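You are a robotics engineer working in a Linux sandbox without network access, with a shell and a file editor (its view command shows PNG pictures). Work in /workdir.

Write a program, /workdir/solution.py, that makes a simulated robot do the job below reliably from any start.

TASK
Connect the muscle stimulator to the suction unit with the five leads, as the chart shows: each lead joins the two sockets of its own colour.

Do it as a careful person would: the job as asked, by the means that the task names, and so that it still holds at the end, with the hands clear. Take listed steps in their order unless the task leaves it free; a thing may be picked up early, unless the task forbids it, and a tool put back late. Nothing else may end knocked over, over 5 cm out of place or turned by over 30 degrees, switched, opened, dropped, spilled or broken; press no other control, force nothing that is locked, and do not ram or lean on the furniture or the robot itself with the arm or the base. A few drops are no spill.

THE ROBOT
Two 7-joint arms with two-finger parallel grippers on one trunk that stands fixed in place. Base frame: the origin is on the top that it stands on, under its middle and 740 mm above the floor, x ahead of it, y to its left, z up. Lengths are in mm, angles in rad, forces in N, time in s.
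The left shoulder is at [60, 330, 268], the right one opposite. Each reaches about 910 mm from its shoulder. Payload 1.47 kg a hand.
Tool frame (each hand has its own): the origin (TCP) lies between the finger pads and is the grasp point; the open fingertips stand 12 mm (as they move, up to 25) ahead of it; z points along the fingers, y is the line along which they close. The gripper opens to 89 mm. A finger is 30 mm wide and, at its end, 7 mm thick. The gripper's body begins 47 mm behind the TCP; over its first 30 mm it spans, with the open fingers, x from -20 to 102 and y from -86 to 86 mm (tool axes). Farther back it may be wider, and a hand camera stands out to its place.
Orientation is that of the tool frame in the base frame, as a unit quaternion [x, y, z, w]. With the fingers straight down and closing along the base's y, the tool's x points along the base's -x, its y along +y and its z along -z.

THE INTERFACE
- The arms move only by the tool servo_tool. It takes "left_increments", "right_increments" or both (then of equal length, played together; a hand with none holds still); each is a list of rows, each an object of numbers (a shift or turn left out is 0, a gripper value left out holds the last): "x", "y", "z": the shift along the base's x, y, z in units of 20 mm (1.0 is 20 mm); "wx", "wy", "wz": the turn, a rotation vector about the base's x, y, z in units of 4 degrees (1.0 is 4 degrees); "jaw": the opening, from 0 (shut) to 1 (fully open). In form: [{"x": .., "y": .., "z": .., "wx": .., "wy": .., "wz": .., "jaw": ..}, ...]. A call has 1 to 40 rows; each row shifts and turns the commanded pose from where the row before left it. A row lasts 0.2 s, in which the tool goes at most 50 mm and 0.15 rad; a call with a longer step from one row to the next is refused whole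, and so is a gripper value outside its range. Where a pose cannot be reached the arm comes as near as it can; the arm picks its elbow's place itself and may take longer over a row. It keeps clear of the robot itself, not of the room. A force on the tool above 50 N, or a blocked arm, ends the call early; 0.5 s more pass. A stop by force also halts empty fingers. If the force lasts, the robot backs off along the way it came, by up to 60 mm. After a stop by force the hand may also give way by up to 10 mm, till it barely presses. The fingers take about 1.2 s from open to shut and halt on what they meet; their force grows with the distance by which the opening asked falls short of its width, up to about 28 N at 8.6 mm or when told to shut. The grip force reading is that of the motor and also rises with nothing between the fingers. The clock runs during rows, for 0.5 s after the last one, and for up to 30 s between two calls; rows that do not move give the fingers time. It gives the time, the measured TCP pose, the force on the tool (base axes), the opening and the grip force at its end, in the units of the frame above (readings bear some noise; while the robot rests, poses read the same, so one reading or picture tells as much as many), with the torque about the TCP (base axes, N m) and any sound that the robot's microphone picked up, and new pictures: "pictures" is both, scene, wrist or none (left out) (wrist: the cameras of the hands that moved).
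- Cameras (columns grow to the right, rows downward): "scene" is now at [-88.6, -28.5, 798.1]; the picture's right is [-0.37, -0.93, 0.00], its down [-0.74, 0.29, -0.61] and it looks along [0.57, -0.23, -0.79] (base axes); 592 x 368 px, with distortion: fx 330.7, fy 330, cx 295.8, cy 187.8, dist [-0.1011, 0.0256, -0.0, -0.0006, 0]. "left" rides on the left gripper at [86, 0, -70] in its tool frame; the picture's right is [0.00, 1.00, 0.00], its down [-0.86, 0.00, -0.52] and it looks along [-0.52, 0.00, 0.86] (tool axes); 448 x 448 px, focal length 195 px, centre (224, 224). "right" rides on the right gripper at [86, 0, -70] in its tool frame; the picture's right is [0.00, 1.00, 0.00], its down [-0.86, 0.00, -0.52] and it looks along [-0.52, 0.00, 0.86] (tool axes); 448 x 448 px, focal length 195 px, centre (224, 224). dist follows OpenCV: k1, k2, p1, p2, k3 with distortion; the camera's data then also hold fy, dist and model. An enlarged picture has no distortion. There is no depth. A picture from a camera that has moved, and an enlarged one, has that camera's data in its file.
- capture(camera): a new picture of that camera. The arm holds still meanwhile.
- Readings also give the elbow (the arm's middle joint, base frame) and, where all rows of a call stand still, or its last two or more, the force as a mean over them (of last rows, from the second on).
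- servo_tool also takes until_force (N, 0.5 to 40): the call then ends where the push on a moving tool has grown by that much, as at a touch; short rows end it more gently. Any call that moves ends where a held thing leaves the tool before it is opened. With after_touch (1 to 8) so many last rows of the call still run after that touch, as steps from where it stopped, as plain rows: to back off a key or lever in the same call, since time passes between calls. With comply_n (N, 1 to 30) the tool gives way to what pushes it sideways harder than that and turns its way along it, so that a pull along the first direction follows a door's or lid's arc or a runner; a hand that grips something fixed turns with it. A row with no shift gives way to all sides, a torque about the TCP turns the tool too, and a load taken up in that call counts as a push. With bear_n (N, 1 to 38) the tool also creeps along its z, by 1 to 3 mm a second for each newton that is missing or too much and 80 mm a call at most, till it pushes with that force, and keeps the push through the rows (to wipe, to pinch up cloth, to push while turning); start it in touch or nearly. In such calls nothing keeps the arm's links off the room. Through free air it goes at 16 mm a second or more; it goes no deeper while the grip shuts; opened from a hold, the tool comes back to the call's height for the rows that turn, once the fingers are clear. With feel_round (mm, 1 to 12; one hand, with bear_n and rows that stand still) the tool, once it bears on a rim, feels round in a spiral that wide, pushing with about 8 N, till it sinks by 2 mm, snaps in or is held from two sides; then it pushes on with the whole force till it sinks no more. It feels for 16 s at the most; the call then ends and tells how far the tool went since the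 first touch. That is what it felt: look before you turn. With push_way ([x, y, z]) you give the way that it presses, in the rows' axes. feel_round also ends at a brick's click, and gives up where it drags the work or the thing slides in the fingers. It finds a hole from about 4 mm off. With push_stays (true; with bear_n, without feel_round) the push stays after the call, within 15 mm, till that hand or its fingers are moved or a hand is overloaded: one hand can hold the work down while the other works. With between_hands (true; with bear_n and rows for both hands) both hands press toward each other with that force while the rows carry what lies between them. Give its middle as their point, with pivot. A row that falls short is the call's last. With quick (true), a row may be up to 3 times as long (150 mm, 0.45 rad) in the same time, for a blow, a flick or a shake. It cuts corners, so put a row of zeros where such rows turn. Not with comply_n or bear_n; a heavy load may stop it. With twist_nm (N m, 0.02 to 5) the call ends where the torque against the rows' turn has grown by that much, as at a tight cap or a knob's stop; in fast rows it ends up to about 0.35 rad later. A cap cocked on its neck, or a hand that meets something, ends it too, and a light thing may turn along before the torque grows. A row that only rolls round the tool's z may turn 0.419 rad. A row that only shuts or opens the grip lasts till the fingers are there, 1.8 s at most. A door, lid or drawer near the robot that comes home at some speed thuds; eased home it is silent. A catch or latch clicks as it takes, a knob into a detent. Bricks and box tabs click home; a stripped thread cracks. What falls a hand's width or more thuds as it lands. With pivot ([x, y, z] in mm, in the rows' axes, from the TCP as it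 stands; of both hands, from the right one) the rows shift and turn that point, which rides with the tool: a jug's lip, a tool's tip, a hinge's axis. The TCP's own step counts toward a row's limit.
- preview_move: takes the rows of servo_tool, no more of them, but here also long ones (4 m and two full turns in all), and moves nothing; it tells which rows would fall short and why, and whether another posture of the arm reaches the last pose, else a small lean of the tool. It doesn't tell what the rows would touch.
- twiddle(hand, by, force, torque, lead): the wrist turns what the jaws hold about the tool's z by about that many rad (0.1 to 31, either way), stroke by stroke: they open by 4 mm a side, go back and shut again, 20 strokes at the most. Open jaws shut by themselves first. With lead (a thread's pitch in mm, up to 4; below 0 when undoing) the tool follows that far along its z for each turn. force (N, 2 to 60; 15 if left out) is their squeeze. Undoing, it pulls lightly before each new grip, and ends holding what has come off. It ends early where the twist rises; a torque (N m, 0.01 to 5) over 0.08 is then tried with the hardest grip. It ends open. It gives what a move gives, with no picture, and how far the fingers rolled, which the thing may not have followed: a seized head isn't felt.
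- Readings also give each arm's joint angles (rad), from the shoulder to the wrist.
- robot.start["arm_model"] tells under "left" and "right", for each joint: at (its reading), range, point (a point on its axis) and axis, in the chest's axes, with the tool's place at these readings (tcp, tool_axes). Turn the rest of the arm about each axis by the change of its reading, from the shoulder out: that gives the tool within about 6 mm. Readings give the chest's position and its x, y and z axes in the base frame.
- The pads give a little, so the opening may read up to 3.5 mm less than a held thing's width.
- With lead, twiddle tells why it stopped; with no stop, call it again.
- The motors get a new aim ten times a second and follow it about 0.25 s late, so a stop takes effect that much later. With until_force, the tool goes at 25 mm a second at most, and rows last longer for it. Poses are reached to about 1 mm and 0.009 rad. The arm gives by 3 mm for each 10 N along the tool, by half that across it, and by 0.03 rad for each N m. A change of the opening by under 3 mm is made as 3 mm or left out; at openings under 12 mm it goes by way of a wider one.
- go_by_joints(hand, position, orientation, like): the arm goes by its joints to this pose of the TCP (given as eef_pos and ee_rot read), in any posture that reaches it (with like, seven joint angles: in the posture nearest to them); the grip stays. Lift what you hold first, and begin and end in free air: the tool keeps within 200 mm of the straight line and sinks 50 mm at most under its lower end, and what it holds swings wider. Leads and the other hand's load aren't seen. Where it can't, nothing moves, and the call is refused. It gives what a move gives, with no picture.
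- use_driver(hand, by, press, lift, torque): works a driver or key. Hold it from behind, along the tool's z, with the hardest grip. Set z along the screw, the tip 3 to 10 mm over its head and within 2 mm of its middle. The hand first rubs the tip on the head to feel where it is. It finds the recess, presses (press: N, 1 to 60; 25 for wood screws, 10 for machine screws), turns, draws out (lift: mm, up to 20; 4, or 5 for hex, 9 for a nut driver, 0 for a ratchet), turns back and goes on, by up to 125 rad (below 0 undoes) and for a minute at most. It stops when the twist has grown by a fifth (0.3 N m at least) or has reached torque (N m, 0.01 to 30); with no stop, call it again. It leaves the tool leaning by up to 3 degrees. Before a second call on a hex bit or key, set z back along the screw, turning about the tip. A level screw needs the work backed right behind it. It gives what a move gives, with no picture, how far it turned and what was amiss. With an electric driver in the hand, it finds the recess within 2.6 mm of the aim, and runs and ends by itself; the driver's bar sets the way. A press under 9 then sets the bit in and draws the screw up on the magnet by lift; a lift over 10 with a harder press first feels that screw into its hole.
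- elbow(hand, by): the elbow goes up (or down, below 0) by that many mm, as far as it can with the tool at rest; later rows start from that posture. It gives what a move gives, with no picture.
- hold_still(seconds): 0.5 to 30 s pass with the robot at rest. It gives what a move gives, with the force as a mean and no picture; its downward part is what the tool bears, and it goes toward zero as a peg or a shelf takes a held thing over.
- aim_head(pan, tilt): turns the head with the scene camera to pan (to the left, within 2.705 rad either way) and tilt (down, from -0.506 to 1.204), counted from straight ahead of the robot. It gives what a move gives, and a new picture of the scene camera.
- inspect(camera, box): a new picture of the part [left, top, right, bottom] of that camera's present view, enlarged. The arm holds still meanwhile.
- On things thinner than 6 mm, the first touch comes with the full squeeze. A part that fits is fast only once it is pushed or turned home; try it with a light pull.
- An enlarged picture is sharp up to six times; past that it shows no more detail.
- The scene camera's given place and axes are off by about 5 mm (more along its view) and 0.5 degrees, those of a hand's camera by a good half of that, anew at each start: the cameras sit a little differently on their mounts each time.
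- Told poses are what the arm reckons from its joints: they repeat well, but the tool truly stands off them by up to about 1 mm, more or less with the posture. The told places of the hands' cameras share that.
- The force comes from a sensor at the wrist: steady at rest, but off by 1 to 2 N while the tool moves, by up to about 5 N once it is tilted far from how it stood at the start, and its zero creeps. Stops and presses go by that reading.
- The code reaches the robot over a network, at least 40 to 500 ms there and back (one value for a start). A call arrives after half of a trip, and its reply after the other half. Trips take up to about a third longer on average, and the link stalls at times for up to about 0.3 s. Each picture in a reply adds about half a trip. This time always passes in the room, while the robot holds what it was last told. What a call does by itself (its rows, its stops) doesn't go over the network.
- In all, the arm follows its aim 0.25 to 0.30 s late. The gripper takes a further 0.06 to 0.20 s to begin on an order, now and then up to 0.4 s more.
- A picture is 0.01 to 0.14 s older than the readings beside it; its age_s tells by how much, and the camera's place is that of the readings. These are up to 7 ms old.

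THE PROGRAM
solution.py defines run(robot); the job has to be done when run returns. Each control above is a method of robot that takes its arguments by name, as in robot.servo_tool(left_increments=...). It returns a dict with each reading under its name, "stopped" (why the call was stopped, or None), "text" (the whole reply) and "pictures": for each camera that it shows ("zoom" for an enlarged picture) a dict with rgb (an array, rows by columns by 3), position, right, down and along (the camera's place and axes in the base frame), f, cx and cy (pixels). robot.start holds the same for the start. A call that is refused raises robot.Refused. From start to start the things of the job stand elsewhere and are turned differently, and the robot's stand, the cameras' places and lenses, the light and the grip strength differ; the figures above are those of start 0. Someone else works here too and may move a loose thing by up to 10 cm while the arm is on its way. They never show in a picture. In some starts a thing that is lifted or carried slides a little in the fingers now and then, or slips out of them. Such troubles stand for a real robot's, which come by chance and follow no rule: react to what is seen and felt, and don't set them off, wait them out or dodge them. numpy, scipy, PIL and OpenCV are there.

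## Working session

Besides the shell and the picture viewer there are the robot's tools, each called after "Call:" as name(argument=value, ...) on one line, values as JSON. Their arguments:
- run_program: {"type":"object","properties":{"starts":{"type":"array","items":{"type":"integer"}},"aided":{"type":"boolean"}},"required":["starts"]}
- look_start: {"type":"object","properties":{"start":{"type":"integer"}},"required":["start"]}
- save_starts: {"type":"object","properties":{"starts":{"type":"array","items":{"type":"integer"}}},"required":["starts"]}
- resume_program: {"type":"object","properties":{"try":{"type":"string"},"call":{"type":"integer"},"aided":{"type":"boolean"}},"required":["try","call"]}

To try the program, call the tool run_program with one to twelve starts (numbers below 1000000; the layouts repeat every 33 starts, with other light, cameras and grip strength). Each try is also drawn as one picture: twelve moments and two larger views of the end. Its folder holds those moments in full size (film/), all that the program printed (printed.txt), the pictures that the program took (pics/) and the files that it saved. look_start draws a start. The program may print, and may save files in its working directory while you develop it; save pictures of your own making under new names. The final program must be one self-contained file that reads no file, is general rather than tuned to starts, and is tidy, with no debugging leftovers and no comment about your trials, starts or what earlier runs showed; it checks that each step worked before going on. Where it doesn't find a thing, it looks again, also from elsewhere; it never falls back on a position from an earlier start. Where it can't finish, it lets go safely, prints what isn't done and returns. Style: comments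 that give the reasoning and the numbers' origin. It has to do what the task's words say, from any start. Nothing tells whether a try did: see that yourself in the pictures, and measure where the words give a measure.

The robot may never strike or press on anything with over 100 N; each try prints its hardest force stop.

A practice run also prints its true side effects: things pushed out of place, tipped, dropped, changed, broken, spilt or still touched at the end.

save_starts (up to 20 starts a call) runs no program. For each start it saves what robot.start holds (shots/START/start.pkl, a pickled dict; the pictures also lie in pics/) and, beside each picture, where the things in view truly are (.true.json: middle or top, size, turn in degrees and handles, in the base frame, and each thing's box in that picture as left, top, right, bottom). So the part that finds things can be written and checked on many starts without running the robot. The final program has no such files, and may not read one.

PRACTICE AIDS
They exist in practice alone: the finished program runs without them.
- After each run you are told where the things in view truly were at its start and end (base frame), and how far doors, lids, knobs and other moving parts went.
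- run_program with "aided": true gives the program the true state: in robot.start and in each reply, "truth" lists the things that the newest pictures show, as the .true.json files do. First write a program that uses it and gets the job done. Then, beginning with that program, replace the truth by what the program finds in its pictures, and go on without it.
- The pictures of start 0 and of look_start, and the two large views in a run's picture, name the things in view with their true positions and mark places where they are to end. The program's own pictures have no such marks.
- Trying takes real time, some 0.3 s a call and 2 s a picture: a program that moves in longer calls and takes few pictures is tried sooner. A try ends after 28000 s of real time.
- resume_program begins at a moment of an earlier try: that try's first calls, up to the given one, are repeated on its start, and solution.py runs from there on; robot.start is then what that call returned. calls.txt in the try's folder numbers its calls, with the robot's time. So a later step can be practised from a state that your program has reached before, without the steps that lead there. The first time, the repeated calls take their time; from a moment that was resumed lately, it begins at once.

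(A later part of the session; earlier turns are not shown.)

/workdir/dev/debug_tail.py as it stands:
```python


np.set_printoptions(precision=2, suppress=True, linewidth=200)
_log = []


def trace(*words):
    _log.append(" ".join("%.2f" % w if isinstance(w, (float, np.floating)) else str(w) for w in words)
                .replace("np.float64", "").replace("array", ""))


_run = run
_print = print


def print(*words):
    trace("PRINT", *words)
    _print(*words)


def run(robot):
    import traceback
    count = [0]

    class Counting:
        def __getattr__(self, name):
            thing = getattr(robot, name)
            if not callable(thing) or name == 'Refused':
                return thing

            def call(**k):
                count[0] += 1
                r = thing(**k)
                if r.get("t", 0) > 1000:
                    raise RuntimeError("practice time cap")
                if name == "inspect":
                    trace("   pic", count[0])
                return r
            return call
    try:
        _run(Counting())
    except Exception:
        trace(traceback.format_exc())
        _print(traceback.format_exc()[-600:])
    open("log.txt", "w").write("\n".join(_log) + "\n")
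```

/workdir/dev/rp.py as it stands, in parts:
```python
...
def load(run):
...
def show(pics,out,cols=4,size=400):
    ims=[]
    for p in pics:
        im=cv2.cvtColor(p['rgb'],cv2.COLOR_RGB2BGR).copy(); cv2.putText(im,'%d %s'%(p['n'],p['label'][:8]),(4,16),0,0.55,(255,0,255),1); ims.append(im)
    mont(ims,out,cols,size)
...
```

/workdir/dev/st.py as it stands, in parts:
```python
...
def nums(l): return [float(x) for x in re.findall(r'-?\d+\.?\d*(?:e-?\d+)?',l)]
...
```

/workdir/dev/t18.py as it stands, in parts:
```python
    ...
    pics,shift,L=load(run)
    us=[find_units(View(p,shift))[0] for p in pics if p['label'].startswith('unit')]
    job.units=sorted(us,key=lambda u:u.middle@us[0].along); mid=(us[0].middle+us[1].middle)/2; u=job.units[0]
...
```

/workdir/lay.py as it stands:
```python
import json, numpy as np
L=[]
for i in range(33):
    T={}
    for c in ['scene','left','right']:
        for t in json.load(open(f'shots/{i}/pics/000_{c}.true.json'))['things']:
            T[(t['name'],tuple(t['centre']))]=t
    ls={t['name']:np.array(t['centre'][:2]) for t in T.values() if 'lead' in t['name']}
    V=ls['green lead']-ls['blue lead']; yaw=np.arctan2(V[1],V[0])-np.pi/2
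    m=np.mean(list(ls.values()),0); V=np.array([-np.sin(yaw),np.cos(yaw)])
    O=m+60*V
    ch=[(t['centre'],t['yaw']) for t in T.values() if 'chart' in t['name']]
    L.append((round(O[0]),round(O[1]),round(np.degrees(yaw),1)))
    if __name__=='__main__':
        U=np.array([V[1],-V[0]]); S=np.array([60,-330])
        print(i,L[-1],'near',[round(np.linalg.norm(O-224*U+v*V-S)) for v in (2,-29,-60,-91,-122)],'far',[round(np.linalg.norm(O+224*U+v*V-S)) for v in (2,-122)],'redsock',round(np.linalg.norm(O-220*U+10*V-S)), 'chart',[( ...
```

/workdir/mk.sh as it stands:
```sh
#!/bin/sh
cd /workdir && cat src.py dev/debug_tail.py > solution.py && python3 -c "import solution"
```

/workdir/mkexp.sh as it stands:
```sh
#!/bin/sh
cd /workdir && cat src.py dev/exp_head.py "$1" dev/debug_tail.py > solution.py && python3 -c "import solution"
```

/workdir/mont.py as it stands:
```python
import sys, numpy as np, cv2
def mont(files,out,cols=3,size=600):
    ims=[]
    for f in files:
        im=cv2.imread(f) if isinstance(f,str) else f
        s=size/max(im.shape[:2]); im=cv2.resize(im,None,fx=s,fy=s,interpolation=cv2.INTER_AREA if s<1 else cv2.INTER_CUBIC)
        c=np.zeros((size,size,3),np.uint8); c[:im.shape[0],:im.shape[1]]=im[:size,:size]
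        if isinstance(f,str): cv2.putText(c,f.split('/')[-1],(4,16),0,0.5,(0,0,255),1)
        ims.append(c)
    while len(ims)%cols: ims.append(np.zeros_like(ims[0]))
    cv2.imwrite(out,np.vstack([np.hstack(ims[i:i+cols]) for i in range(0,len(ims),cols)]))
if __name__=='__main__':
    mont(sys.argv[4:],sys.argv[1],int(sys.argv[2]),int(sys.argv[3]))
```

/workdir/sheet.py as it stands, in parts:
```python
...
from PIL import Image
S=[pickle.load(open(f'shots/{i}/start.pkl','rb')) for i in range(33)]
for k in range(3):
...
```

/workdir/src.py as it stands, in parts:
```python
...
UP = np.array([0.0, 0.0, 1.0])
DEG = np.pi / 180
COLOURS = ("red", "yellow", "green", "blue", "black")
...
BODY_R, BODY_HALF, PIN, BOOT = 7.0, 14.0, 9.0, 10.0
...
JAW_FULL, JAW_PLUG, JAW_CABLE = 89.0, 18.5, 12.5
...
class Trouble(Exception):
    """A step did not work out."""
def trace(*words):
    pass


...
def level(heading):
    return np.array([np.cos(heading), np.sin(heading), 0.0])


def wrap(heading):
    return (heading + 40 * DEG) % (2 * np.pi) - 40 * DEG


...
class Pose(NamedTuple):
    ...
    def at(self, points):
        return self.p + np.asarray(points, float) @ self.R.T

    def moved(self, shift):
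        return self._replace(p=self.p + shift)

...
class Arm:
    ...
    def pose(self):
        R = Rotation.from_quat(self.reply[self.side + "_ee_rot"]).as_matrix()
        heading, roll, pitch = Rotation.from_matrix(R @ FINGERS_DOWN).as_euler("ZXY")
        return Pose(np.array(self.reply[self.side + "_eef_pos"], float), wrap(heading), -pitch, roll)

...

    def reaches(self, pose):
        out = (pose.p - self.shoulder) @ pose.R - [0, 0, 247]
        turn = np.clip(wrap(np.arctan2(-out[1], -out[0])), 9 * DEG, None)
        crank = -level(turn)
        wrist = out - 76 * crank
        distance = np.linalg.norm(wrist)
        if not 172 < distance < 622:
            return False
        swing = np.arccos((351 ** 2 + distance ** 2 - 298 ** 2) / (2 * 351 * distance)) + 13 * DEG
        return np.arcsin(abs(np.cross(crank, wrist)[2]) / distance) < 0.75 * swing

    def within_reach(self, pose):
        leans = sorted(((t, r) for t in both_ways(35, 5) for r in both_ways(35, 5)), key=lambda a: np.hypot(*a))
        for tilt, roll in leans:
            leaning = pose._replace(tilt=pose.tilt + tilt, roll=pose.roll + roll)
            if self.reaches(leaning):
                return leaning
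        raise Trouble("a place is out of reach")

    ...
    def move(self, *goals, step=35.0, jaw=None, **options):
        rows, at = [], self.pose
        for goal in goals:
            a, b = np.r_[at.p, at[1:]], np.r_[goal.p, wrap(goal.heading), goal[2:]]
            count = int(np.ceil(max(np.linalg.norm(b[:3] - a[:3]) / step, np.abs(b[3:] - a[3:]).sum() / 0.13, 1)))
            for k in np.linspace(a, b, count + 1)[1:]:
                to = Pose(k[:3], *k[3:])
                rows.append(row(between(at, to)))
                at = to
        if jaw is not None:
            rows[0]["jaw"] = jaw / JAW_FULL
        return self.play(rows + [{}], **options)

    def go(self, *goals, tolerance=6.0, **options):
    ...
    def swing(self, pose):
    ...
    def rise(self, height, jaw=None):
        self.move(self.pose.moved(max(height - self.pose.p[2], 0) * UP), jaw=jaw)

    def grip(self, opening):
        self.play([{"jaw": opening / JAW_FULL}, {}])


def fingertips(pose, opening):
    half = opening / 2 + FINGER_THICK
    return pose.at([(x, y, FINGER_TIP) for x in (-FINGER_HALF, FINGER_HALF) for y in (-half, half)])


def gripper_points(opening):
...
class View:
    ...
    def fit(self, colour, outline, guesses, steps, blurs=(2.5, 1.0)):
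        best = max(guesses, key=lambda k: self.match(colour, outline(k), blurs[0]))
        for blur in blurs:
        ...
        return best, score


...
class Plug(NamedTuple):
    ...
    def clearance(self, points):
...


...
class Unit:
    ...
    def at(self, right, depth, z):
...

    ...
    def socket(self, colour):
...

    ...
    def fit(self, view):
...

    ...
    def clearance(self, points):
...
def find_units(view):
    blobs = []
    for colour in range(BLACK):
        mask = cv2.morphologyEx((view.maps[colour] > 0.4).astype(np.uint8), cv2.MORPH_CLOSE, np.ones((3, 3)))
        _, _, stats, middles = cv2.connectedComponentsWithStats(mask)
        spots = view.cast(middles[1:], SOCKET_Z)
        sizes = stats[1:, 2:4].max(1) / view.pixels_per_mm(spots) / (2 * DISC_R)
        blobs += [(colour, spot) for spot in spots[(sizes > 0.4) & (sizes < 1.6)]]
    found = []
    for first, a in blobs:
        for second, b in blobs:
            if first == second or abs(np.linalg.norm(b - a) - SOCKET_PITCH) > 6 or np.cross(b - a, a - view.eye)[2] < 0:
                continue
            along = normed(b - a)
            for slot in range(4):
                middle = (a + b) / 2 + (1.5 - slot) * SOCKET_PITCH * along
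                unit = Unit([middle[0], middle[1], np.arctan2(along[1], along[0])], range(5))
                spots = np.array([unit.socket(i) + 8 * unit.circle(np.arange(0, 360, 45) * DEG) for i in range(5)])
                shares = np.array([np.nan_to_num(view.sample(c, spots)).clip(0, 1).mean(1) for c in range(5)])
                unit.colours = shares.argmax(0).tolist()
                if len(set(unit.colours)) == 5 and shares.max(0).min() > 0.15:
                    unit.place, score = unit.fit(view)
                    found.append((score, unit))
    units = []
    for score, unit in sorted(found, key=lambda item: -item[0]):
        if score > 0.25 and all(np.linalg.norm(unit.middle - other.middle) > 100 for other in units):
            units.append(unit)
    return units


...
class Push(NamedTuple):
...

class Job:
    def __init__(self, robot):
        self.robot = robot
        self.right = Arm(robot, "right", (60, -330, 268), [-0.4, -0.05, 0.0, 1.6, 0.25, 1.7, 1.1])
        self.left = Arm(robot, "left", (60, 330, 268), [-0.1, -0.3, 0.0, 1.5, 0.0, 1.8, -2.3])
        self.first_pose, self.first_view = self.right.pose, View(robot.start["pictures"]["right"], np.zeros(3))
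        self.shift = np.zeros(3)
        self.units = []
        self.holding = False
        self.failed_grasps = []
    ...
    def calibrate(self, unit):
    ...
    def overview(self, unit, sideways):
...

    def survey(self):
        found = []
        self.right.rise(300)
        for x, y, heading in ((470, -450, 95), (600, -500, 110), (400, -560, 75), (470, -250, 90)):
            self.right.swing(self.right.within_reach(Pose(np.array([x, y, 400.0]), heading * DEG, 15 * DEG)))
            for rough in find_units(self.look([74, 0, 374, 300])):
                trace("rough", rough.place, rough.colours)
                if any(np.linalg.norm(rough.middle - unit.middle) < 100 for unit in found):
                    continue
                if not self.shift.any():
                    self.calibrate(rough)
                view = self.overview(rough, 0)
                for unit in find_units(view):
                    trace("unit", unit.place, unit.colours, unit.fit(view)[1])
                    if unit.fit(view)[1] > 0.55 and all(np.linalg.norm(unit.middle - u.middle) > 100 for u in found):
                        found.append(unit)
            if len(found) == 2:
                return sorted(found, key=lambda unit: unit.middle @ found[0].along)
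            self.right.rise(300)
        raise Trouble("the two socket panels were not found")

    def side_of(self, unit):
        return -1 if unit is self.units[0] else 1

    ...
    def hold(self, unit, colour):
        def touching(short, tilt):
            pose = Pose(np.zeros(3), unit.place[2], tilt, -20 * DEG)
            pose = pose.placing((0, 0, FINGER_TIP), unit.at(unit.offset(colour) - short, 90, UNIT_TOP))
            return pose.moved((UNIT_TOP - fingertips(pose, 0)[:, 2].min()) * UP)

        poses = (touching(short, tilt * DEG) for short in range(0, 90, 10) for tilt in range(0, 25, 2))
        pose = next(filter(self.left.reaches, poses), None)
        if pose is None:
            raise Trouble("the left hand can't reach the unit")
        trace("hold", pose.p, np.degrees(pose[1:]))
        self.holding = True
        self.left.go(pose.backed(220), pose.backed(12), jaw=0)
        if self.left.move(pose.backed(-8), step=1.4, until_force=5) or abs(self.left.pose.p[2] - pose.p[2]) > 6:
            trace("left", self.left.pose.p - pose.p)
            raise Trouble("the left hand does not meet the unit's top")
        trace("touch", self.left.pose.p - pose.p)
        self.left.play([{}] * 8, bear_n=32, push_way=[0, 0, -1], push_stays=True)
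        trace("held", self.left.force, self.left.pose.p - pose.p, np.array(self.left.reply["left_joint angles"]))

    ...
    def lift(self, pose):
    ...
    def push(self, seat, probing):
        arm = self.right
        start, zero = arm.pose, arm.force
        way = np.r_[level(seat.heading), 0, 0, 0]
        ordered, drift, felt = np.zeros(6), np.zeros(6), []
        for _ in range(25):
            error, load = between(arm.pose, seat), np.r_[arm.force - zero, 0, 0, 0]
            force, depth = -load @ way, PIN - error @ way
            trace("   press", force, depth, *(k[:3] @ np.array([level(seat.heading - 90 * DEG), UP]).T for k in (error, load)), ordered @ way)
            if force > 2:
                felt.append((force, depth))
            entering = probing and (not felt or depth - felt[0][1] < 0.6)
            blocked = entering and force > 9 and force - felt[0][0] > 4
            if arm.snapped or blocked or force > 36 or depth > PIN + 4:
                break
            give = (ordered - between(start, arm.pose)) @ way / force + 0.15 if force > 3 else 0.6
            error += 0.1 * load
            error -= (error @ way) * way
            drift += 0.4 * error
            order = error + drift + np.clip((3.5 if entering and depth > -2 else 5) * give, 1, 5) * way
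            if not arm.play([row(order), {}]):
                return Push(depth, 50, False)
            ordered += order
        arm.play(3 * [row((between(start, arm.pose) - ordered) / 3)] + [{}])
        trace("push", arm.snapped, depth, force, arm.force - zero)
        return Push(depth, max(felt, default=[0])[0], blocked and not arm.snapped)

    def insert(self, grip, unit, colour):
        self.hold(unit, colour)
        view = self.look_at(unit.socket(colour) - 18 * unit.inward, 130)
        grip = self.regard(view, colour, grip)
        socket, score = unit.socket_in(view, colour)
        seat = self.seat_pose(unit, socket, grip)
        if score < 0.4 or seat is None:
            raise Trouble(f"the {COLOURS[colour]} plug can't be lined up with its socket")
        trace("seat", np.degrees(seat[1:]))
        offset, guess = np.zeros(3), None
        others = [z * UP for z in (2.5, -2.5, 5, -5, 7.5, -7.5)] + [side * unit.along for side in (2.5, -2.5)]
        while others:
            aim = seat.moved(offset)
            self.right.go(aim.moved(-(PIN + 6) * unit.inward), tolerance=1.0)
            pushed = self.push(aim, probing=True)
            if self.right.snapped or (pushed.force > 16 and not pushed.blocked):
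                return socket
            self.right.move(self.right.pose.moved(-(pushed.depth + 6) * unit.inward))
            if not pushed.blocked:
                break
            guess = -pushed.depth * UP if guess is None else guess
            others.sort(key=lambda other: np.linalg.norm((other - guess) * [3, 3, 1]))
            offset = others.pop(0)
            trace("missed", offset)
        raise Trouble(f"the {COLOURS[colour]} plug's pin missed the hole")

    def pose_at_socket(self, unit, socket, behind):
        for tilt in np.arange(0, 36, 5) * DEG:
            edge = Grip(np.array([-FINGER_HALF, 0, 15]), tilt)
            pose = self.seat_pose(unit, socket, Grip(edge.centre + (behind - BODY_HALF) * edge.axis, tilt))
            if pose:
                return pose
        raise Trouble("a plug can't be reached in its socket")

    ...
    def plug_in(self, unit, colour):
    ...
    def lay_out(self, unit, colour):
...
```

View /workdir/v/a.png

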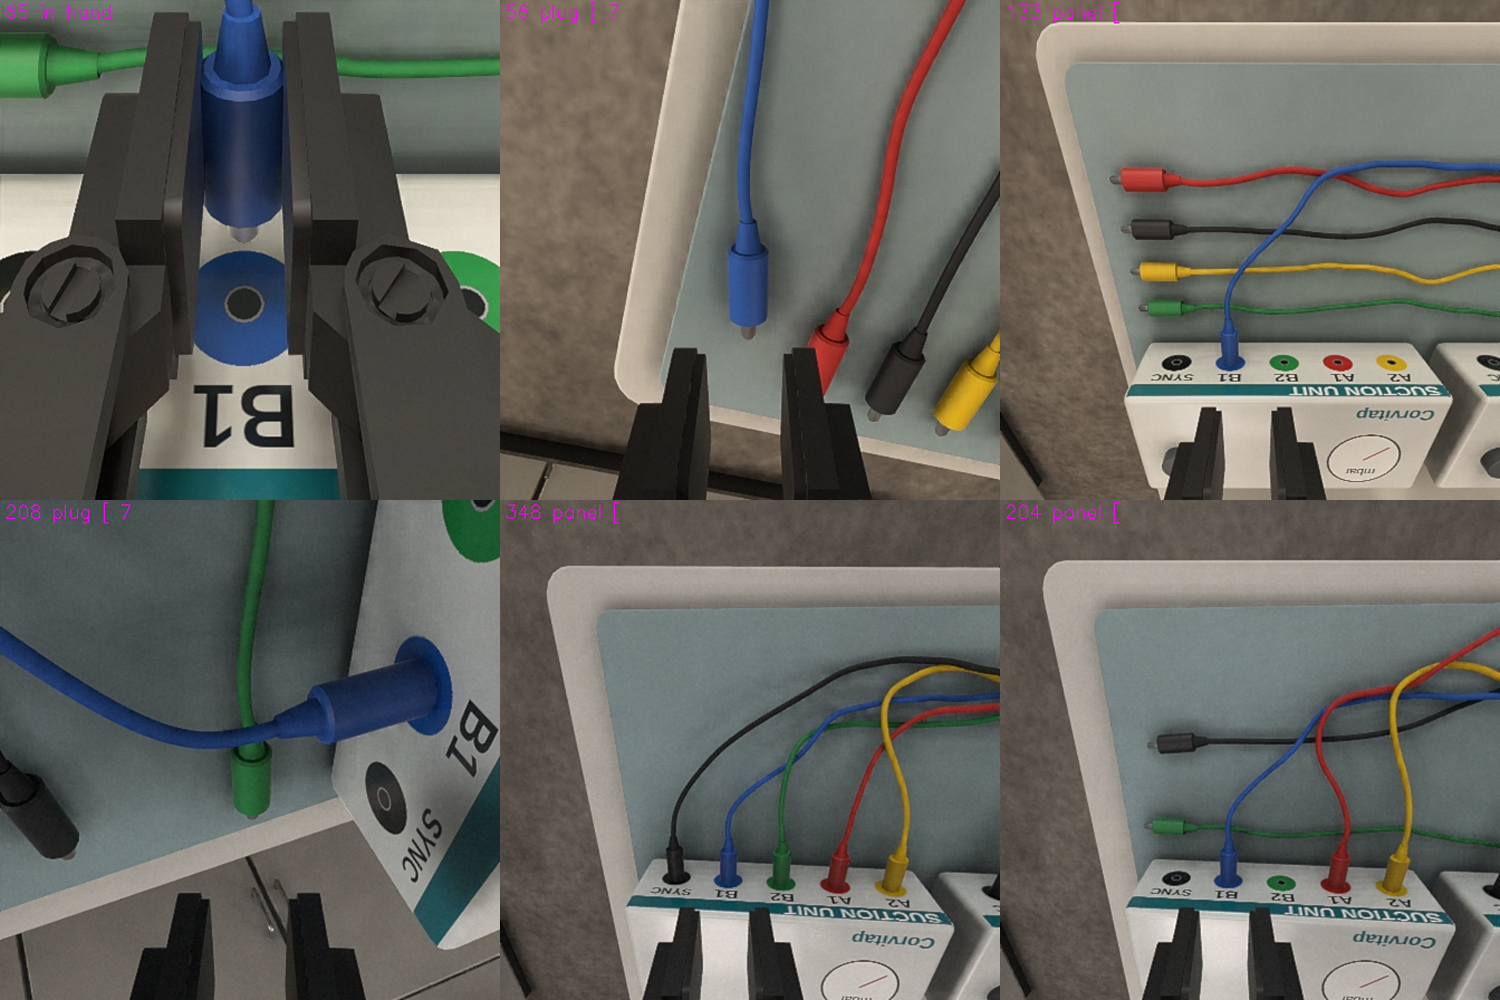

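```bash
cd /workdir && cat dev/t8.py; ls dev; ls shots | head -50 | tr '\n' ' '
```

```text
import sys; sys.path.insert(0,'/workdir')
import pickle, time
from src import *
from lay import L
np.set_printoptions(precision=0,suppress=True,linewidth=200)
class R: start=pickle.load(open('shots/0/start.pkl','rb'))
job=Job(R)
lanes={2:2,1:-29,4:-60,0:-91,3:-122}
for i,(x,y,yaw) in enumerate(L):
    a=yaw*DEG; O=np.array([x,y,0.]); U,V=level(a),level(a+90*DEG)
    job.units=near,far=[Unit(np.r_[(O+s*130*U+35.5*V)[:2],a],c) for s,c in ((-1,[0,1,3,2,4]),(1,[1,0,2,3,4]))]
    order=[(near,3),(far,3),(far,0),(near,4),(near,1),(far,1),(near,2),(far,2),(far,4),(near,0)]
    P={(u,c):Plug(O+job.side_of(u)*228*U+lanes[c]*V+17*UP, wrap(a+(np.pi if u is near else 0)),1) for u,c in order}
    out=[]; t=time.time()
    for unit,c in order:
        plug=P.pop((unit,c)); others=[p for p in P.values() if np.linalg.norm(p.centre-plug.centre)<50]
        txt=''
        pose=job.square_grasp(plug,unit,c,others)
        if not pose:
            lo,op=job.loose_grasp(plug,[],others)
            txt=('%.0f/%.0f>'%tuple(np.degrees(lo[2:])) if lo else 'NONE>')
            plug=plug._replace(centre=plug.centre-(40 if unit is near else 130-35)*V*0-45*V); pose=job.square_grasp(plug,unit,c,[])
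        if pose:
            grip=Grip((plug.centre-pose.p)@pose.R,pose.tilt)
            txt+='%.0f/%.0fs%.0f'%(*np.degrees(pose[2:]),np.degrees(job.seat_pose(unit,unit.socket(c),grip).roll))
        else: txt+='!'
        unit.depths[c]=9
        out.append(txt.replace('-0','0'))
    print(i,' '.join(out),'%.0fs'%(time.time()-t))
ba.pkl
brief.sh
collect12.py
debug_tail.py
e1.py
e2.py
e20.py
e21.py
e22.py
e3.py
exp_head.py
pc.py
rp.py
src_v1.py
src_v2.py
src_v3.py
src_v4.py
src_v5.py
st.py
t1.py
t10.py
t11.py
t12.py
t13.py
t14.py
t15.py
t16.py
t17.py
t18.py
t2.py
t3.py
t4.py
t5.py
t6.py
t7.py
t8.py
t9.py
vis.py
0 1 10 11 12 13 14 15 16 17 18 19 2 20 21 22 23 24 25 26 27 28 29 3 30 31 32 4 5 6 7 8 9 
```

```bash
cd /workdir && cat > dev/audit.py <<'E'
"""Kinematic dry run over all layouts: reports rows that leave the reach model or come near a unit."""
import sys; sys.path.insert(0,'/workdir')
import pickle, time, inspect as ins, collections
import src
from src import *
from lay import L
np.set_printoptions(precision=0,suppress=True,linewidth=200)
lanes={2:2,1:-29,4:-60,0:-91,3:-122}
def wrist(arm,pose):
    out = (pose.p - arm.shoulder) @ pose.R - [0, 0, 247]
    turn = np.clip(wrap(np.arctan2(-out[1], -out[0])), 9 * DEG, None)
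    return np.linalg.norm(out + 76 * level(turn))
class Fake:
    class Refused(Exception): pass
    def __init__(s,i):
        s.start=pickle.load(open(f'shots/{i}/start.pkl','rb')); s.r=dict(s.start); s.bad=collections.OrderedDict(); s.name=''
    def put(s,side,p,R):
        s.r=dict(s.r); s.r[side+'_eef_pos']=p; s.r[side+'_ee_rot']=R.as_quat(); s.r['stopped']=None
    def go_by_joints(s,hand,position,orientation,like):
        s.put(hand,np.array(position),Rotation.from_quat(orientation)); return s.r
    def servo_tool(s,left_increments=None,right_increments=None,**o):
        side='left' if left_increments else 'right'; arm=getattr(s.job,side)
        who=[f.function for f in ins.stack(0)[1:8] if f.function not in ('play','move','go','lift','rise')][0]
        for r in left_increments or right_increments:
            g=lambda ks:np.array([r.get(k,0) for k in ks])
            s.put(side,s.r[side+'_eef_pos']+20*g('xyz'),Rotation.from_rotvec(4*DEG*g(['wx','wy','wz']))*Rotation.from_quat(s.r[side+'_ee_rot']))
            if 'jaw' in r: s.r[side+'_width']=max(r['jaw']*89,14)
            arm.reply=s.r; pose=arm.pose
            if not arm.reaches(pose):
                d=wrist(arm,pose); s.bad.setdefault((s.name,who,side[0]),[]).append(round(d))
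            if side=='right' and who not in ('release','push','insert'):
                c=min(u.clearance(pose.at(gripper_points(18))) for u in s.job.units)
                if c<0: s.bad.setdefault((s.name,who,'HIT'),[]).append(round(c))
            if side=='left' and o.get('until_force') and fingertips(pose,0)[:,2].min()<94: s.r['stopped']='touch'; break
        return s.r
class Dry(Job):
    def look(s,box): return None
    def read_panel(s,unit): s.overview(unit,30*s.side_of(unit))
    def search(s,view,unit,colour): s.key=(unit,colour); return s.P[s.key],None
    def plugs_in(s,view,colour,middle,reach): return [p for (u,c),p in s.P.items() if c==colour and np.linalg.norm((p.centre-middle)[:2])<reach]
    def free_spot(s,view,plug,colour):
        spot=plug.centre-(45 if s.key[0] is s.units[0] else 35)*s.units[0].inward; s.P[s.key]=plug._replace(centre=spot); return spot
    def regard(s,view,colour,grip): s.P.pop(s.key); return grip
    def push(s,seat,probing):
        s.right.move(seat); s.right.snapped=True; return Push(9,15,False)
src.follow_cable=lambda *a:[]
Unit.socket_in=lambda s,v,c:(s.socket(c),1)
for i,(x,y,yaw) in enumerate(L):
    if sys.argv[1:] and str(i) not in sys.argv[1:]: continue
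    R=Fake(i); R.job=job=Dry(R)
    a=yaw*DEG; O=np.array([x,y,0.]); U,V=level(a),level(a+90*DEG)
    job.units=near,far=[Unit(np.r_[(O+s*130*U+35.5*V)[:2],a],c) for s,c in ((-1,[0,1,3,2,4]),(1,[1,0,2,3,4]))]
    order=[(near,3),(far,3),(far,0),(near,4),(near,1),(far,1),(near,2),(far,2),(far,4),(near,0)]
    job.P={(u,c):Plug(O+job.side_of(u)*228*U+lanes[c]*V+17*UP, wrap(a+(np.pi if u is near else 0)),1) for u,c in order}
    for k,d in (((far,3),15),((far,4),15),((near,0),-20)): job.P[k]=job.P[k]._replace(heading=job.P[k].heading+d*DEG,centre=job.P[k].centre-15*job.side_of(k[0])*U)
    job.left.swing(Pose(np.array([400.0, 300, 400]), 45 * DEG))
    for unit,c in order:
        R.name='nf'[unit is far]+'RYGBK'[c]
        try:
            if (unit,c)==(near,2): R.name='lay'; job.lay_out(far,2); R.name='nG'
            job.plug_in(unit,c)
        except Trouble as e: print(i,R.name,e)
    print(i,(x,y,yaw),'; '.join('%s x%d %d..%d'%(' '.join(k),len(v),min(v),max(v)) for k,v in R.bad.items()),flush=True)
E
time python3 dev/audit.py | cut -c1-900
```

```text
0 lay the green plug can't be taken squarely
0 (472, -207, np.float64(7.8)) 
1 lay the green plug can't be taken squarely
1 (417, -326, np.float64(-8.8)) fG hold l x2 623..630; fG let_go l x3 623..630; nR grip HIT x2 0..0
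2 lay the green plug can't be taken squarely
2 (436, -321, np.float64(-7.4)) fG hold l x2 627..634; fG let_go l x4 622..634; nR connect r x2 171..172
3 lay the green plug can't be taken squarely
3 (452, -342, np.float64(0.0)) fG hold l x2 626..633; fG let_go l x3 627..633
4 lay the green plug can't be taken squarely
4 (459, -161, np.float64(12.5)) 
5 lay the green plug can't be taken squarely
5 (417, -386, np.float64(-7.4)) fR hold l x1 624..624; fR let_go l x2 624..624
6 lay the green plug can't be taken squarely
6 (527, -270, np.float64(14.4)) lay look_closely r x6 622..626; nR overview r x4 623..636
7 lay the green plug can't be taken squarely
7 (471, -194, np.float64(12.1)) 
8 lay the green plug can't be taken squarely
8 (473, -298, np.float64(10.2)) fK hold l x1 625..625; fK let_go l x2 625..625
9 lay the green plug can't be taken squarely
9 (454, -219, np.float64(12.9)) 
10 lay the green plug can't be taken squarely
10 (483, -165, np.float64(6.5)) fK hold l x1 624..624; fK let_go l x2 623..623
11 lay the green plug can't be taken squarely
11 (503, -228, np.float64(12.0)) fK hold l x1 626..626; fK let_go l x2 626..626; nR overview r x2 623..623
12 lay the green plug can't be taken squarely
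12 (481, -215, np.float64(13.9)) 
13 lay the green plug can't be taken squarely
13 (427, -307, np.float64(-5.5)) fG hold l x1 625..625; fG let_go l x2 625..625; nR grip HIT x2 0..0
14 lay the green plug can't be taken squarely
14 (418, -306, np.float64(-9.2)) fG hold l x2 628..637; fG let_go l x3 628..636; fK hold l x9 622..622; nR grip HIT x2 0..0
15 lay the green plug can't be taken squarely
15 (483, -242, np.float64(7.4)) fK hold l x1 627..627; fK let_go l x2 627..627
16 lay the green plug can't be taken squarely
16 (489, -189, np.float64(8.3)) fK hold l x1 625..625; fK let_go l x2 624..624
17 lay the green plug can't be taken squarely
17 (473, -194, np.float64(14.9)) nR connect r x2 172..172; nR insert r x2 172..172
18 lay the green plug can't be taken squarely
18 (470, -263, np.float64(2.7)) fB hold l x1 630..630; fB let_go l x3 622..630
19 lay the green plug can't be taken squarely
19 (411, -213, np.float64(1.4)) nB connect r x2 171..171; nY connect r x4 167..170; nR connect r x3 168..172; nR grip HIT x2 0..0
20 lay the green plug can't be taken squarely
20 (494, -218, np.float64(4.6)) fB hold l x1 623..623; fB let_go l x2 622..622; fK hold l x2 623..630; fK let_go l x3 623..629
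21 lay the green plug can't be taken squarely
21 (477, -272, np.float64(5.1)) fB hold l x1 626..626; fB let_go l x2 626..626
22 lay the green plug can't be taken squarely
22 (462, -219, np.float64(10.7)) 
23 lay the green plug can't be taken squarely
23 (446, -221, np.float64(1.4)) fK hold l x2 628..637; fK let_go l x4 622..637
24 lay the green plug can't be taken squarely
24 (462, -188, np.float64(12.9)) 
25 lay the green plug can't be taken squarely
25 (475, -305, np.float64(8.3)) 
26 lay the green plug can't be taken squarely
26 (491, -250, np.float64(7.4)) fK hold l x1 623..623; fK let_go l x2 623..623
27 lay the green plug can't be taken squarely
27 (424, -285, np.float64(0.9)) fK hold l x2 626..633; fK let_go l x3 627..633; nR connect r x2 170..171
28 lay the green plug can't be taken squarely
28 (460, -142, np.float64(9.7)) nR connect r x2 172..172
29 lay the green plug can't be taken squarely
29 (583, -293, np.float64(35.2)) fB look_closely r x10 623..632; fB connect r x13 624..635; fR look_closely r x6 623..626; lay look_closely r x17 626..658; lay shift_aside r x2 622..622; lay grip r x2 622..622; fG look_closely r x9 622..627; fG connect r x11 622..629; fK overview r x3 627..634
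30 lay the green plug can't be taken squarely
30 (496, -253, np.float64(10.1)) lay look_closely r x4 623..624; fK hold l x1 627..627; fK let_go l x2 626..626
31 lay the green plug can't be taken squarely
31 (469, -167, np.float64(8.3)) 
32 lay the green plug can't be taken squarely
32 (486, -111, np.float64(15.3)) lay look_closely r x1 622..622
real	1m6.149s
user	1m6.109s
sys	0m0.161s
```

```bash
cd /workdir && for s in 340 344; do grep -B3 -A2 "refused" runs/029_start$s/log.txt | cut -c1-120; grep -i -m3 "refus" runs/029_start$s/calls.txt; done; grep -h "^swing right" runs/029_start344/log.txt; grep -h "^down" runs/029_*/log.txt | python3 -c "
import sys; sys.path.insert(0,'dev')
from st import *
a=np.array([nums(l) for l in sys.stdin]); print(np.sort(a[:,2])[-10:], np.abs(a[:,3:]).max(0))"; grep -h "^calibrate" runs/029_*/log.txt;  grep -h "^touch" runs/029_*/log.txt | python3 -c "
import sys; sys.path.insert(0,'dev')
from st import *
a=np.array([nums(l) for l in sys.stdin]); print(np.percentile(a[:,2],[0,5,50,95,100]))"; for k in "^in hand" "^socket" "^panel" "^unit"; do grep -h "$k" runs/029_*/log.txt | awk '{print $NF}' | sort -n | head -4 | tr '\n' ' '; echo; done
```

```text
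plug [ 719.01 -171.51] 5.38 0.91 near [(([ 718.47, -171.25]), (4.0), (0.9557832431793213))]
others [([-12., -38.])]
== plug_in 0 green 393.70
swing refused
swing right [-0.73 -1.02  0.86  2.58  0.79  1.46  1.14]
   pic 213
   pic 17
unit [ 294.11 -251.19   -0.17] [0, 1, 3, 2, 4] 0.59
rough [341.79 174.67  -0.09] [0, 1, 3, 2, 4]
swing refused
swing refused
swing right [-0.93 -0.96  1.47  1.87  1.04  1.45  1.99]
   pic 23
swing right [-0.44 -0.05  0.02  1.6   0.23  1.72  1.08]
swing right [-0.25  0.04  0.17  2.05  0.09  1.04  1.59]
swing right [-0.7  -1.1   0.53  2.78  0.56  1.45  1.23]
swing right [-0.93 -0.96  1.47  1.87  1.04  1.45  1.99]
swing right [-0.53 -1.19  0.41  2.84  0.47  1.49  1.33]
swing right [-0.53 -1.19  0.41  2.84  0.47  1.49  1.33]
swing right [ 0.2   0.15 -0.31  1.92  0.15  1.07  1.56]
swing right [ 0.15  0.15 -0.25  1.92  0.14  1.07  1.57]
swing right [-0.52 -1.19  0.4   2.84  0.46  1.49  1.32]
swing right [-0.52 -1.18  0.4   2.84  0.46  1.48  1.33]
swing right [ 0.18  0.16 -0.29  1.92  0.15  1.07  1.56]
swing right [ 0.11  0.16 -0.22  1.9   0.14  1.08  1.57]
swing right [-0.52 -1.18  0.4   2.84  0.46  1.48  1.33]
swing right [ 0.19  0.17 -0.31  1.9   0.16  1.09  1.55]
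swing right [ 0.21  0.17 -0.33  1.9   0.16  1.08  1.55]
swing right [-0.52 -1.17  0.4   2.84  0.45  1.47  1.33]
swing right [ 0.19  0.17 -0.31  1.9   0.16  1.09  1.55]
swing right [-0.52 -1.17  0.39  2.84  0.45  1.46  1.33]
[1.5  1.54 1.6  1.6  1.6  1.8  1.8  1.8  2.29 2.3 ] [2.1 2.1 3.5]
calibrate [2.03 4.35 3.24] 1.00
calibrate [ 0.64  0.41 -2.13] 1.00
calibrate [-2.68  0.51  1.14] 1.00
calibrate [-0.04 -0.95  1.88] 0.94
calibrate [1.13 0.83 5.62] 0.99
calibrate [-0.45  2.38  2.  ] 0.98
calibrate [-2.6   2.92 -4.25] 1.00
calibrate [-1.12  1.68 -1.86] 0.94
calibrate [0.85 4.33 4.66] 0.96
calibrate [0.77 0.03 5.56] 0.97
calibrate [1.53 0.77 1.2 ] 0.93
calibrate [1.27 1.28 3.08] 0.93
[-2.73 -2.29 -1.59 -1.29 -1.19]
0.54 0.54 0.56 0.57 
0.69 0.69 0.70 0.72 
0.51 0.53 0.53 0.53 
0.59 0.59 0.63 0.64 
```

```bash
cd /workdir && head -26 runs/029_start344/log.txt | cut -c1-120; python3 - <<'E'
import sys; sys.path.insert(0,'/workdir'); sys.path.insert(0,'/workdir/dev')
import glob
from src import *
from rp import *
np.set_printoptions(precision=2,suppress=True,linewidth=200)
sel=[]
for run in sorted(glob.glob('runs/02[79]_*')):
    pics,shift,L=load(run[5:]); v=View(pics[0],np.zeros(3)); us=find_units(v)
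    fine=[find_units(View(p,shift))[0] for p in pics if p['label'].startswith('unit')]
    print(run[-3:],[(round(float(min(np.linalg.norm(u.middle-f.middle) for f in fine))),round(float(u.fit(v)[1]),2)) for u in us])
    if run[-3:] in ('344','335','362','359','333'): sel.append(pics[0])
    if run[-3:]=='344': sel.append(pics[4])
show(sel,'v/a.png',3,500)
E
```

```text
swing left [ 0.32 -0.44 -0.17  1.96 -0.07  1.61 -2.19]
swing right [-0.44 -0.05  0.02  1.6   0.23  1.72  1.08]
   pic 7
rough [ 547.15 -296.75   -0.15] [1, 0, 2, 3, 4]
   pic 9
calibrate [-2.6   2.92 -4.25] 1.00
swing right [-0.25  0.04  0.17  2.05  0.09  1.04  1.59]
   pic 13
unit [ 550.9  -294.51   -0.17] [1, 0, 2, 3, 4] 0.59
rough [ 293.67 -254.64   -0.18] [0, 1, 3, 2, 4]
swing right [-0.7  -1.1   0.53  2.78  0.56  1.45  1.23]
   pic 17
unit [ 294.11 -251.19   -0.17] [0, 1, 3, 2, 4] 0.59
rough [341.79 174.67  -0.09] [0, 1, 3, 2, 4]
swing refused
swing refused
swing right [-0.93 -0.96  1.47  1.87  1.04  1.45  1.99]
   pic 23
swing right [-0.53 -1.19  0.41  2.84  0.47  1.49  1.33]
   pic 27
panel [ 0.3  -0.02  0.  ] 0.58
occupied set()
lanes {0: (125.66661302038094), 1: (63.69119269452544), 3: (156.42537848557274), 2: (32.9933073637424), 4: (94.467282586
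== plug_in 0 blue 32.00
swing right [-0.53 -1.19  0.41  2.84  0.47  1.49  1.33]
   pic 31
200 [(4, 0.45), (5, 0.38)]
201 [(5, 0.62), (9, 0.57)]
202 [(4, 0.53), (2, 0.5)]
203 [(3, 0.41), (2, 0.34)]
204 [(2, 0.43), (2, 0.37)]
206 [(1, 0.51), (2, 0.46)]
209 [(5, 0.59), (5, 0.54)]
212 [(4, 0.33), (2, 0.27)]
217 [(5, 0.44), (4, 0.43)]
226 [(3, 0.58), (4, 0.56)]
227 [(4, 0.41)]
230 [(6, 0.37), (5, 0.34)]
332 [(5, 0.57), (5, 0.51)]
333 [(2, 0.36), (2, 0.36)]
335 [(4, 0.42), (4, 0.35)]
337 [(2, 0.54), (3, 0.5)]
340 [(1, 0.43), (4, 0.43)]
343 [(3, 0.44), (4, 0.36)]
344 [(4, 0.34), (3, 0.27), (429, 0.25)]
351 [(2, 0.58), (4, 0.56)]
355 [(6, 0.47), (5, 0.44)]
358 [(2, 0.53), (2, 0.51)]
359 [(3, 0.41)]
362 [(3, 0.47), (3, 0.42)]
```

View /workdir/v/a.png

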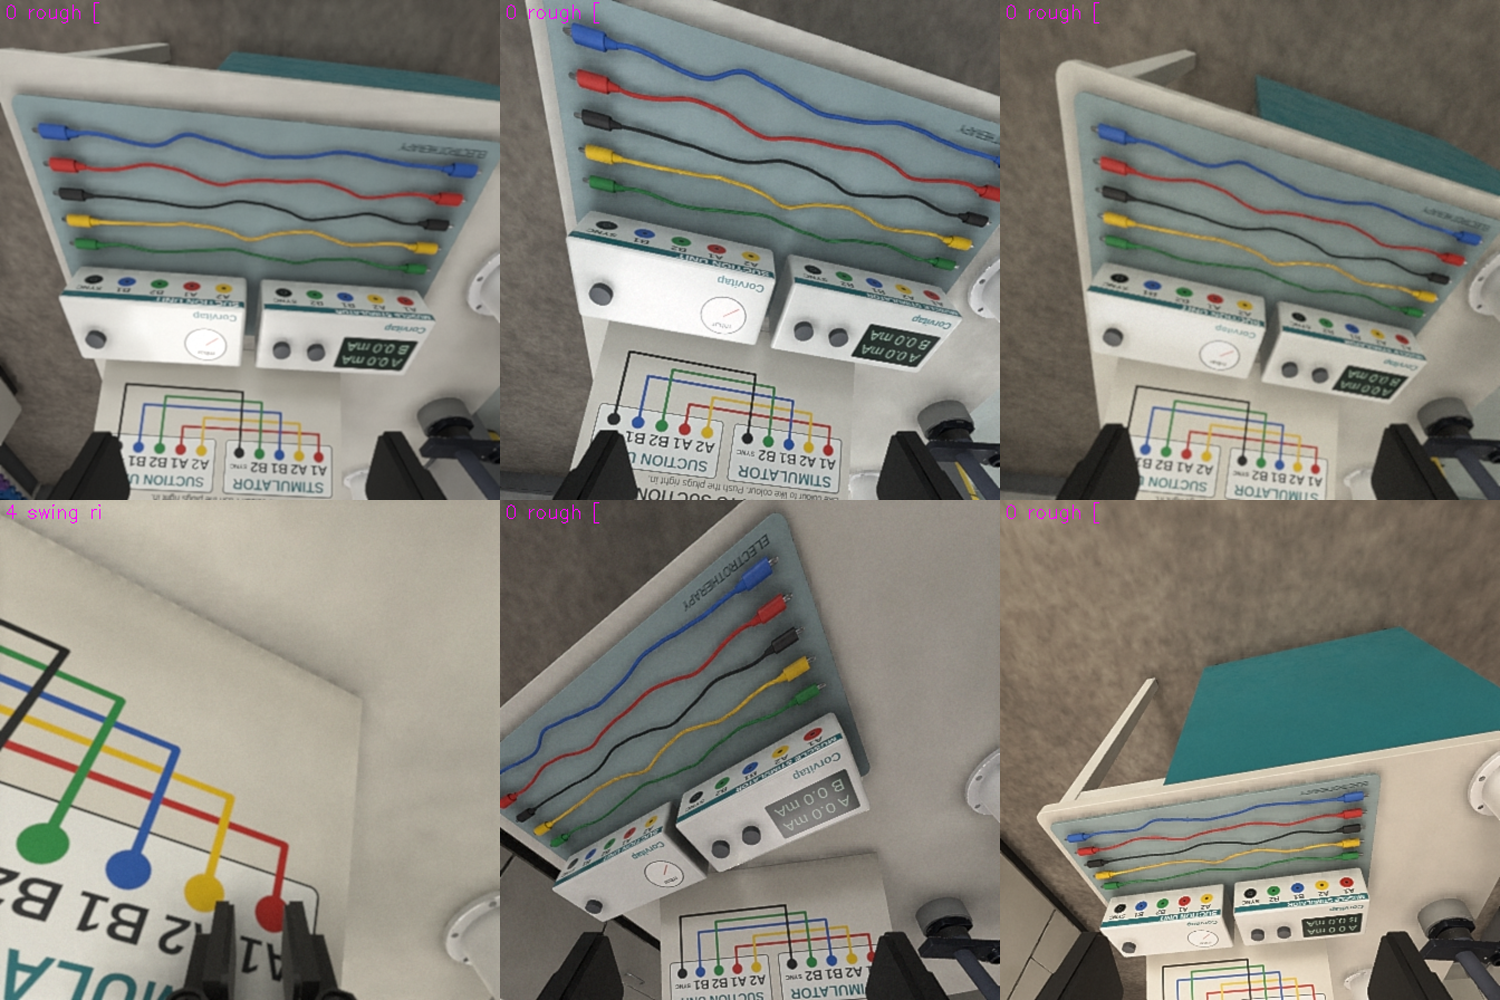

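```bash
cd /workdir && python3 - <<'E'
s=open('src.py').read()
def rep(a,b,n=1):
    global s
    assert s.count(a)==n,(a,s.count(a))
    s=s.replace(a,b)
def between(a,b,new):
    global s
    i=s.index(a); j=s.index(b,i)
    s=s[:i]+new+s[j:]
between("    def reaches(self","    def within_reach(",'''    def wrist(self, pose):
        out = (pose.p - self.shoulder) @ pose.R - [0, 0, 247]
        crank = -level(max(wrap(np.arctan2(-out[1], -out[0])), 9 * DEG))
        return out - 76 * crank, crank

    def reaches(self, pose):
        wrist, crank = self.wrist(pose)
        distance = np.linalg.norm(wrist)
        if not 172 < distance < 622:
            return False
        swing = np.arccos((351 ** 2 + distance ** 2 - 298 ** 2) / (2 * 351 * distance)) + 13 * DEG
        return np.arcsin(abs(np.cross(crank, wrist)[2]) / distance) < 0.75 * swing

    def drawn_in(self, pose):
        wrist = pose.R @ self.wrist(pose)[0]
        return pose.moved(min(630 / np.linalg.norm(wrist) - 1, 0) * wrist)

''')
rep("to = Pose(k[:3], *k[3:])\n","to = self.drawn_in(Pose(k[:3], *k[3:]))\n")
between("    def survey(self","    def side_of(",'''    def sight_units(self, pose):
        self.right.rise(300)
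        self.right.swing(self.right.within_reach(pose))
        units = find_units(self.look([74, 0, 374, 300]))
        self.right.go(self.right.within_reach(pose.moved(100 * level(pose.heading - 120 * DEG))))
        view = self.look([44, 0, 404, 360])
        fits = [(unit, *unit.fit(view)) for unit in units]
        trace("rough", [(unit.place, place - unit.place, score) for unit, place, score in fits])
        return [unit for unit, place, score in fits if score > 0.18 and np.linalg.norm(place - unit.place) < 12]

    def survey(self):
        def is_new(unit):
            return all(np.linalg.norm(unit.middle - other.middle) > 100 for other in found)

        found = []
        for x, y, heading in ((430, -450, 95), (600, -480, 110), (360, -540, 80), (430, -250, 90)):
            for rough in filter(is_new, self.sight_units(Pose(np.array([x, y, 400.0]), heading * DEG, 15 * DEG))):
                if not self.shift.any():
                    self.calibrate(rough)
                view = self.overview(rough, 0)
                found += [unit for unit in find_units(view) if is_new(unit) and unit.fit(view)[1] > 0.45
                          and np.linalg.norm(unit.middle - rough.middle) < 30]
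                trace("unit", [(unit.place, unit.colours, unit.fit(view)[1]) for unit in found[-1:]])
                if len(found) == 2:
                    return sorted(found, key=lambda unit: unit.middle @ found[0].along)
        raise Trouble("the two socket panels were not found")

''')
rep("if score > 0.25 and all(np.linalg.norm(unit.middle - other.middle) > 100","if score > 0.18 and all(np.linalg.norm(unit.middle - other.middle) > 100")
rep("blocked = entering and force > 9 and force - felt[0][0] > 4","blocked = entering and force > 11 and force - felt[0][0] > 4")
between("        offset, guess = np.zeros(3), None","    def pose_at_socket(",'''        misses = []
        for offset in places_to_try(unit, misses):
            aim = seat.moved(offset)
            self.right.go(aim.moved(-(PIN + 6) * unit.inward), tolerance=1.0)
            pushed = self.push(aim, probing=True)
            if self.right.snapped or (pushed.force > 16 and not pushed.blocked):
                return socket
            self.right.move(self.right.pose.moved(-(pushed.depth + 6) * unit.inward))
            if not pushed.blocked:
                break
            misses.append((offset, pushed.depth))
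            trace("missed", offset)
        raise Trouble(f"the {COLOURS[colour]} plug's pin missed the hole")

''')
rep('''class Job:
''','''def places_to_try(unit, misses):
    yield np.zeros(3)
    guess = -misses[0][1] * UP
    offsets = [z * UP for z in (2.5, -2.5, 5, -5, 7.5, -7.5)] + [side * unit.along for side in (2.5, -2.5)]
    for offset in sorted(offsets, key=lambda offset: np.linalg.norm((offset - guess) * [2.5, 2.5, 1])):
        yield offset
        tried, depths = map(np.array, zip(*misses))
        if np.ptp(depths) > 1:
            mouth = np.average(tried, axis=0, weights=(depths - depths.min()) ** 2)
            if np.linalg.norm(tried - mouth, axis=1).min() > 0.6:
                yield mouth


class Job:
''')
open('src.py','w').write(s)
E
./mk.sh; sed -i 's/else 35)\*s.units/else 32)*s.units/' dev/audit.py; python3 dev/audit.py 6 14 29 | cut -c1-900; sed -i "s/us=\[find_units(View(p,shift))\[0\]/us=[find_units(View(p,shift))[0]/" dev/t18.py
```

```text
6 (527, -270, np.float64(14.4)) lay look_closely r x6 622..626; lay release r x2 622..622; nG overview r x4 623..630; nR overview r x4 623..630
14 (418, -306, np.float64(-9.2)) fG hold l x2 622..630; fG let_go l x3 628..630; fK hold l x9 622..622; nR grip HIT x2 0..0
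29 (583, -293, np.float64(35.2)) fB look_closely r x10 623..630; fB connect r x13 624..630; fR look_closely r x6 623..626; lay look_closely r x17 626..630; nG overview r x2 629..629; fK overview r x2 624..624
```

```bash
cd /workdir && cat > dev/e23.py <<'E'


_route = Job.route
_state = {}


def _dropping_route(self, grip, unit, colour):
    route = _route(self, grip, unit, colour)
    if not _state:
        _state["rng"] = np.random.default_rng(int(abs(unit.place[0]) * 10))
        _state["which"] = set(_state["rng"].choice(10, 3, replace=False).tolist())
        _state["seen"] = []
    if (unit, colour) not in _state["seen"]:
        _state["seen"].append((unit, colour))
        if len(_state["seen"]) - 1 in _state["which"]:
            k = _state["rng"].uniform(0, 3)
            i = int(k)
            a, b = (np.r_[p.p, wrap(p.heading), p[2:]] for p in route[i:i + 2])
            c = a + (k - i) * (b - a)
            self.lift(route[0])
            self.right.go(*route[1:i + 1], Pose(c[:3], *c[3:]), step=25)
            self.right.grip(JAW_PLUG)
            trace("DROP", k)
            raise Trouble("practice drop")
    return route


Job.route = _dropping_route
E
sed -i 's/> 1000:/> 1300:/' dev/debug_tail.py; ./mkexp.sh dev/e23.py; cp src.py dev/src_v6.py
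```

```text
(no output)
```

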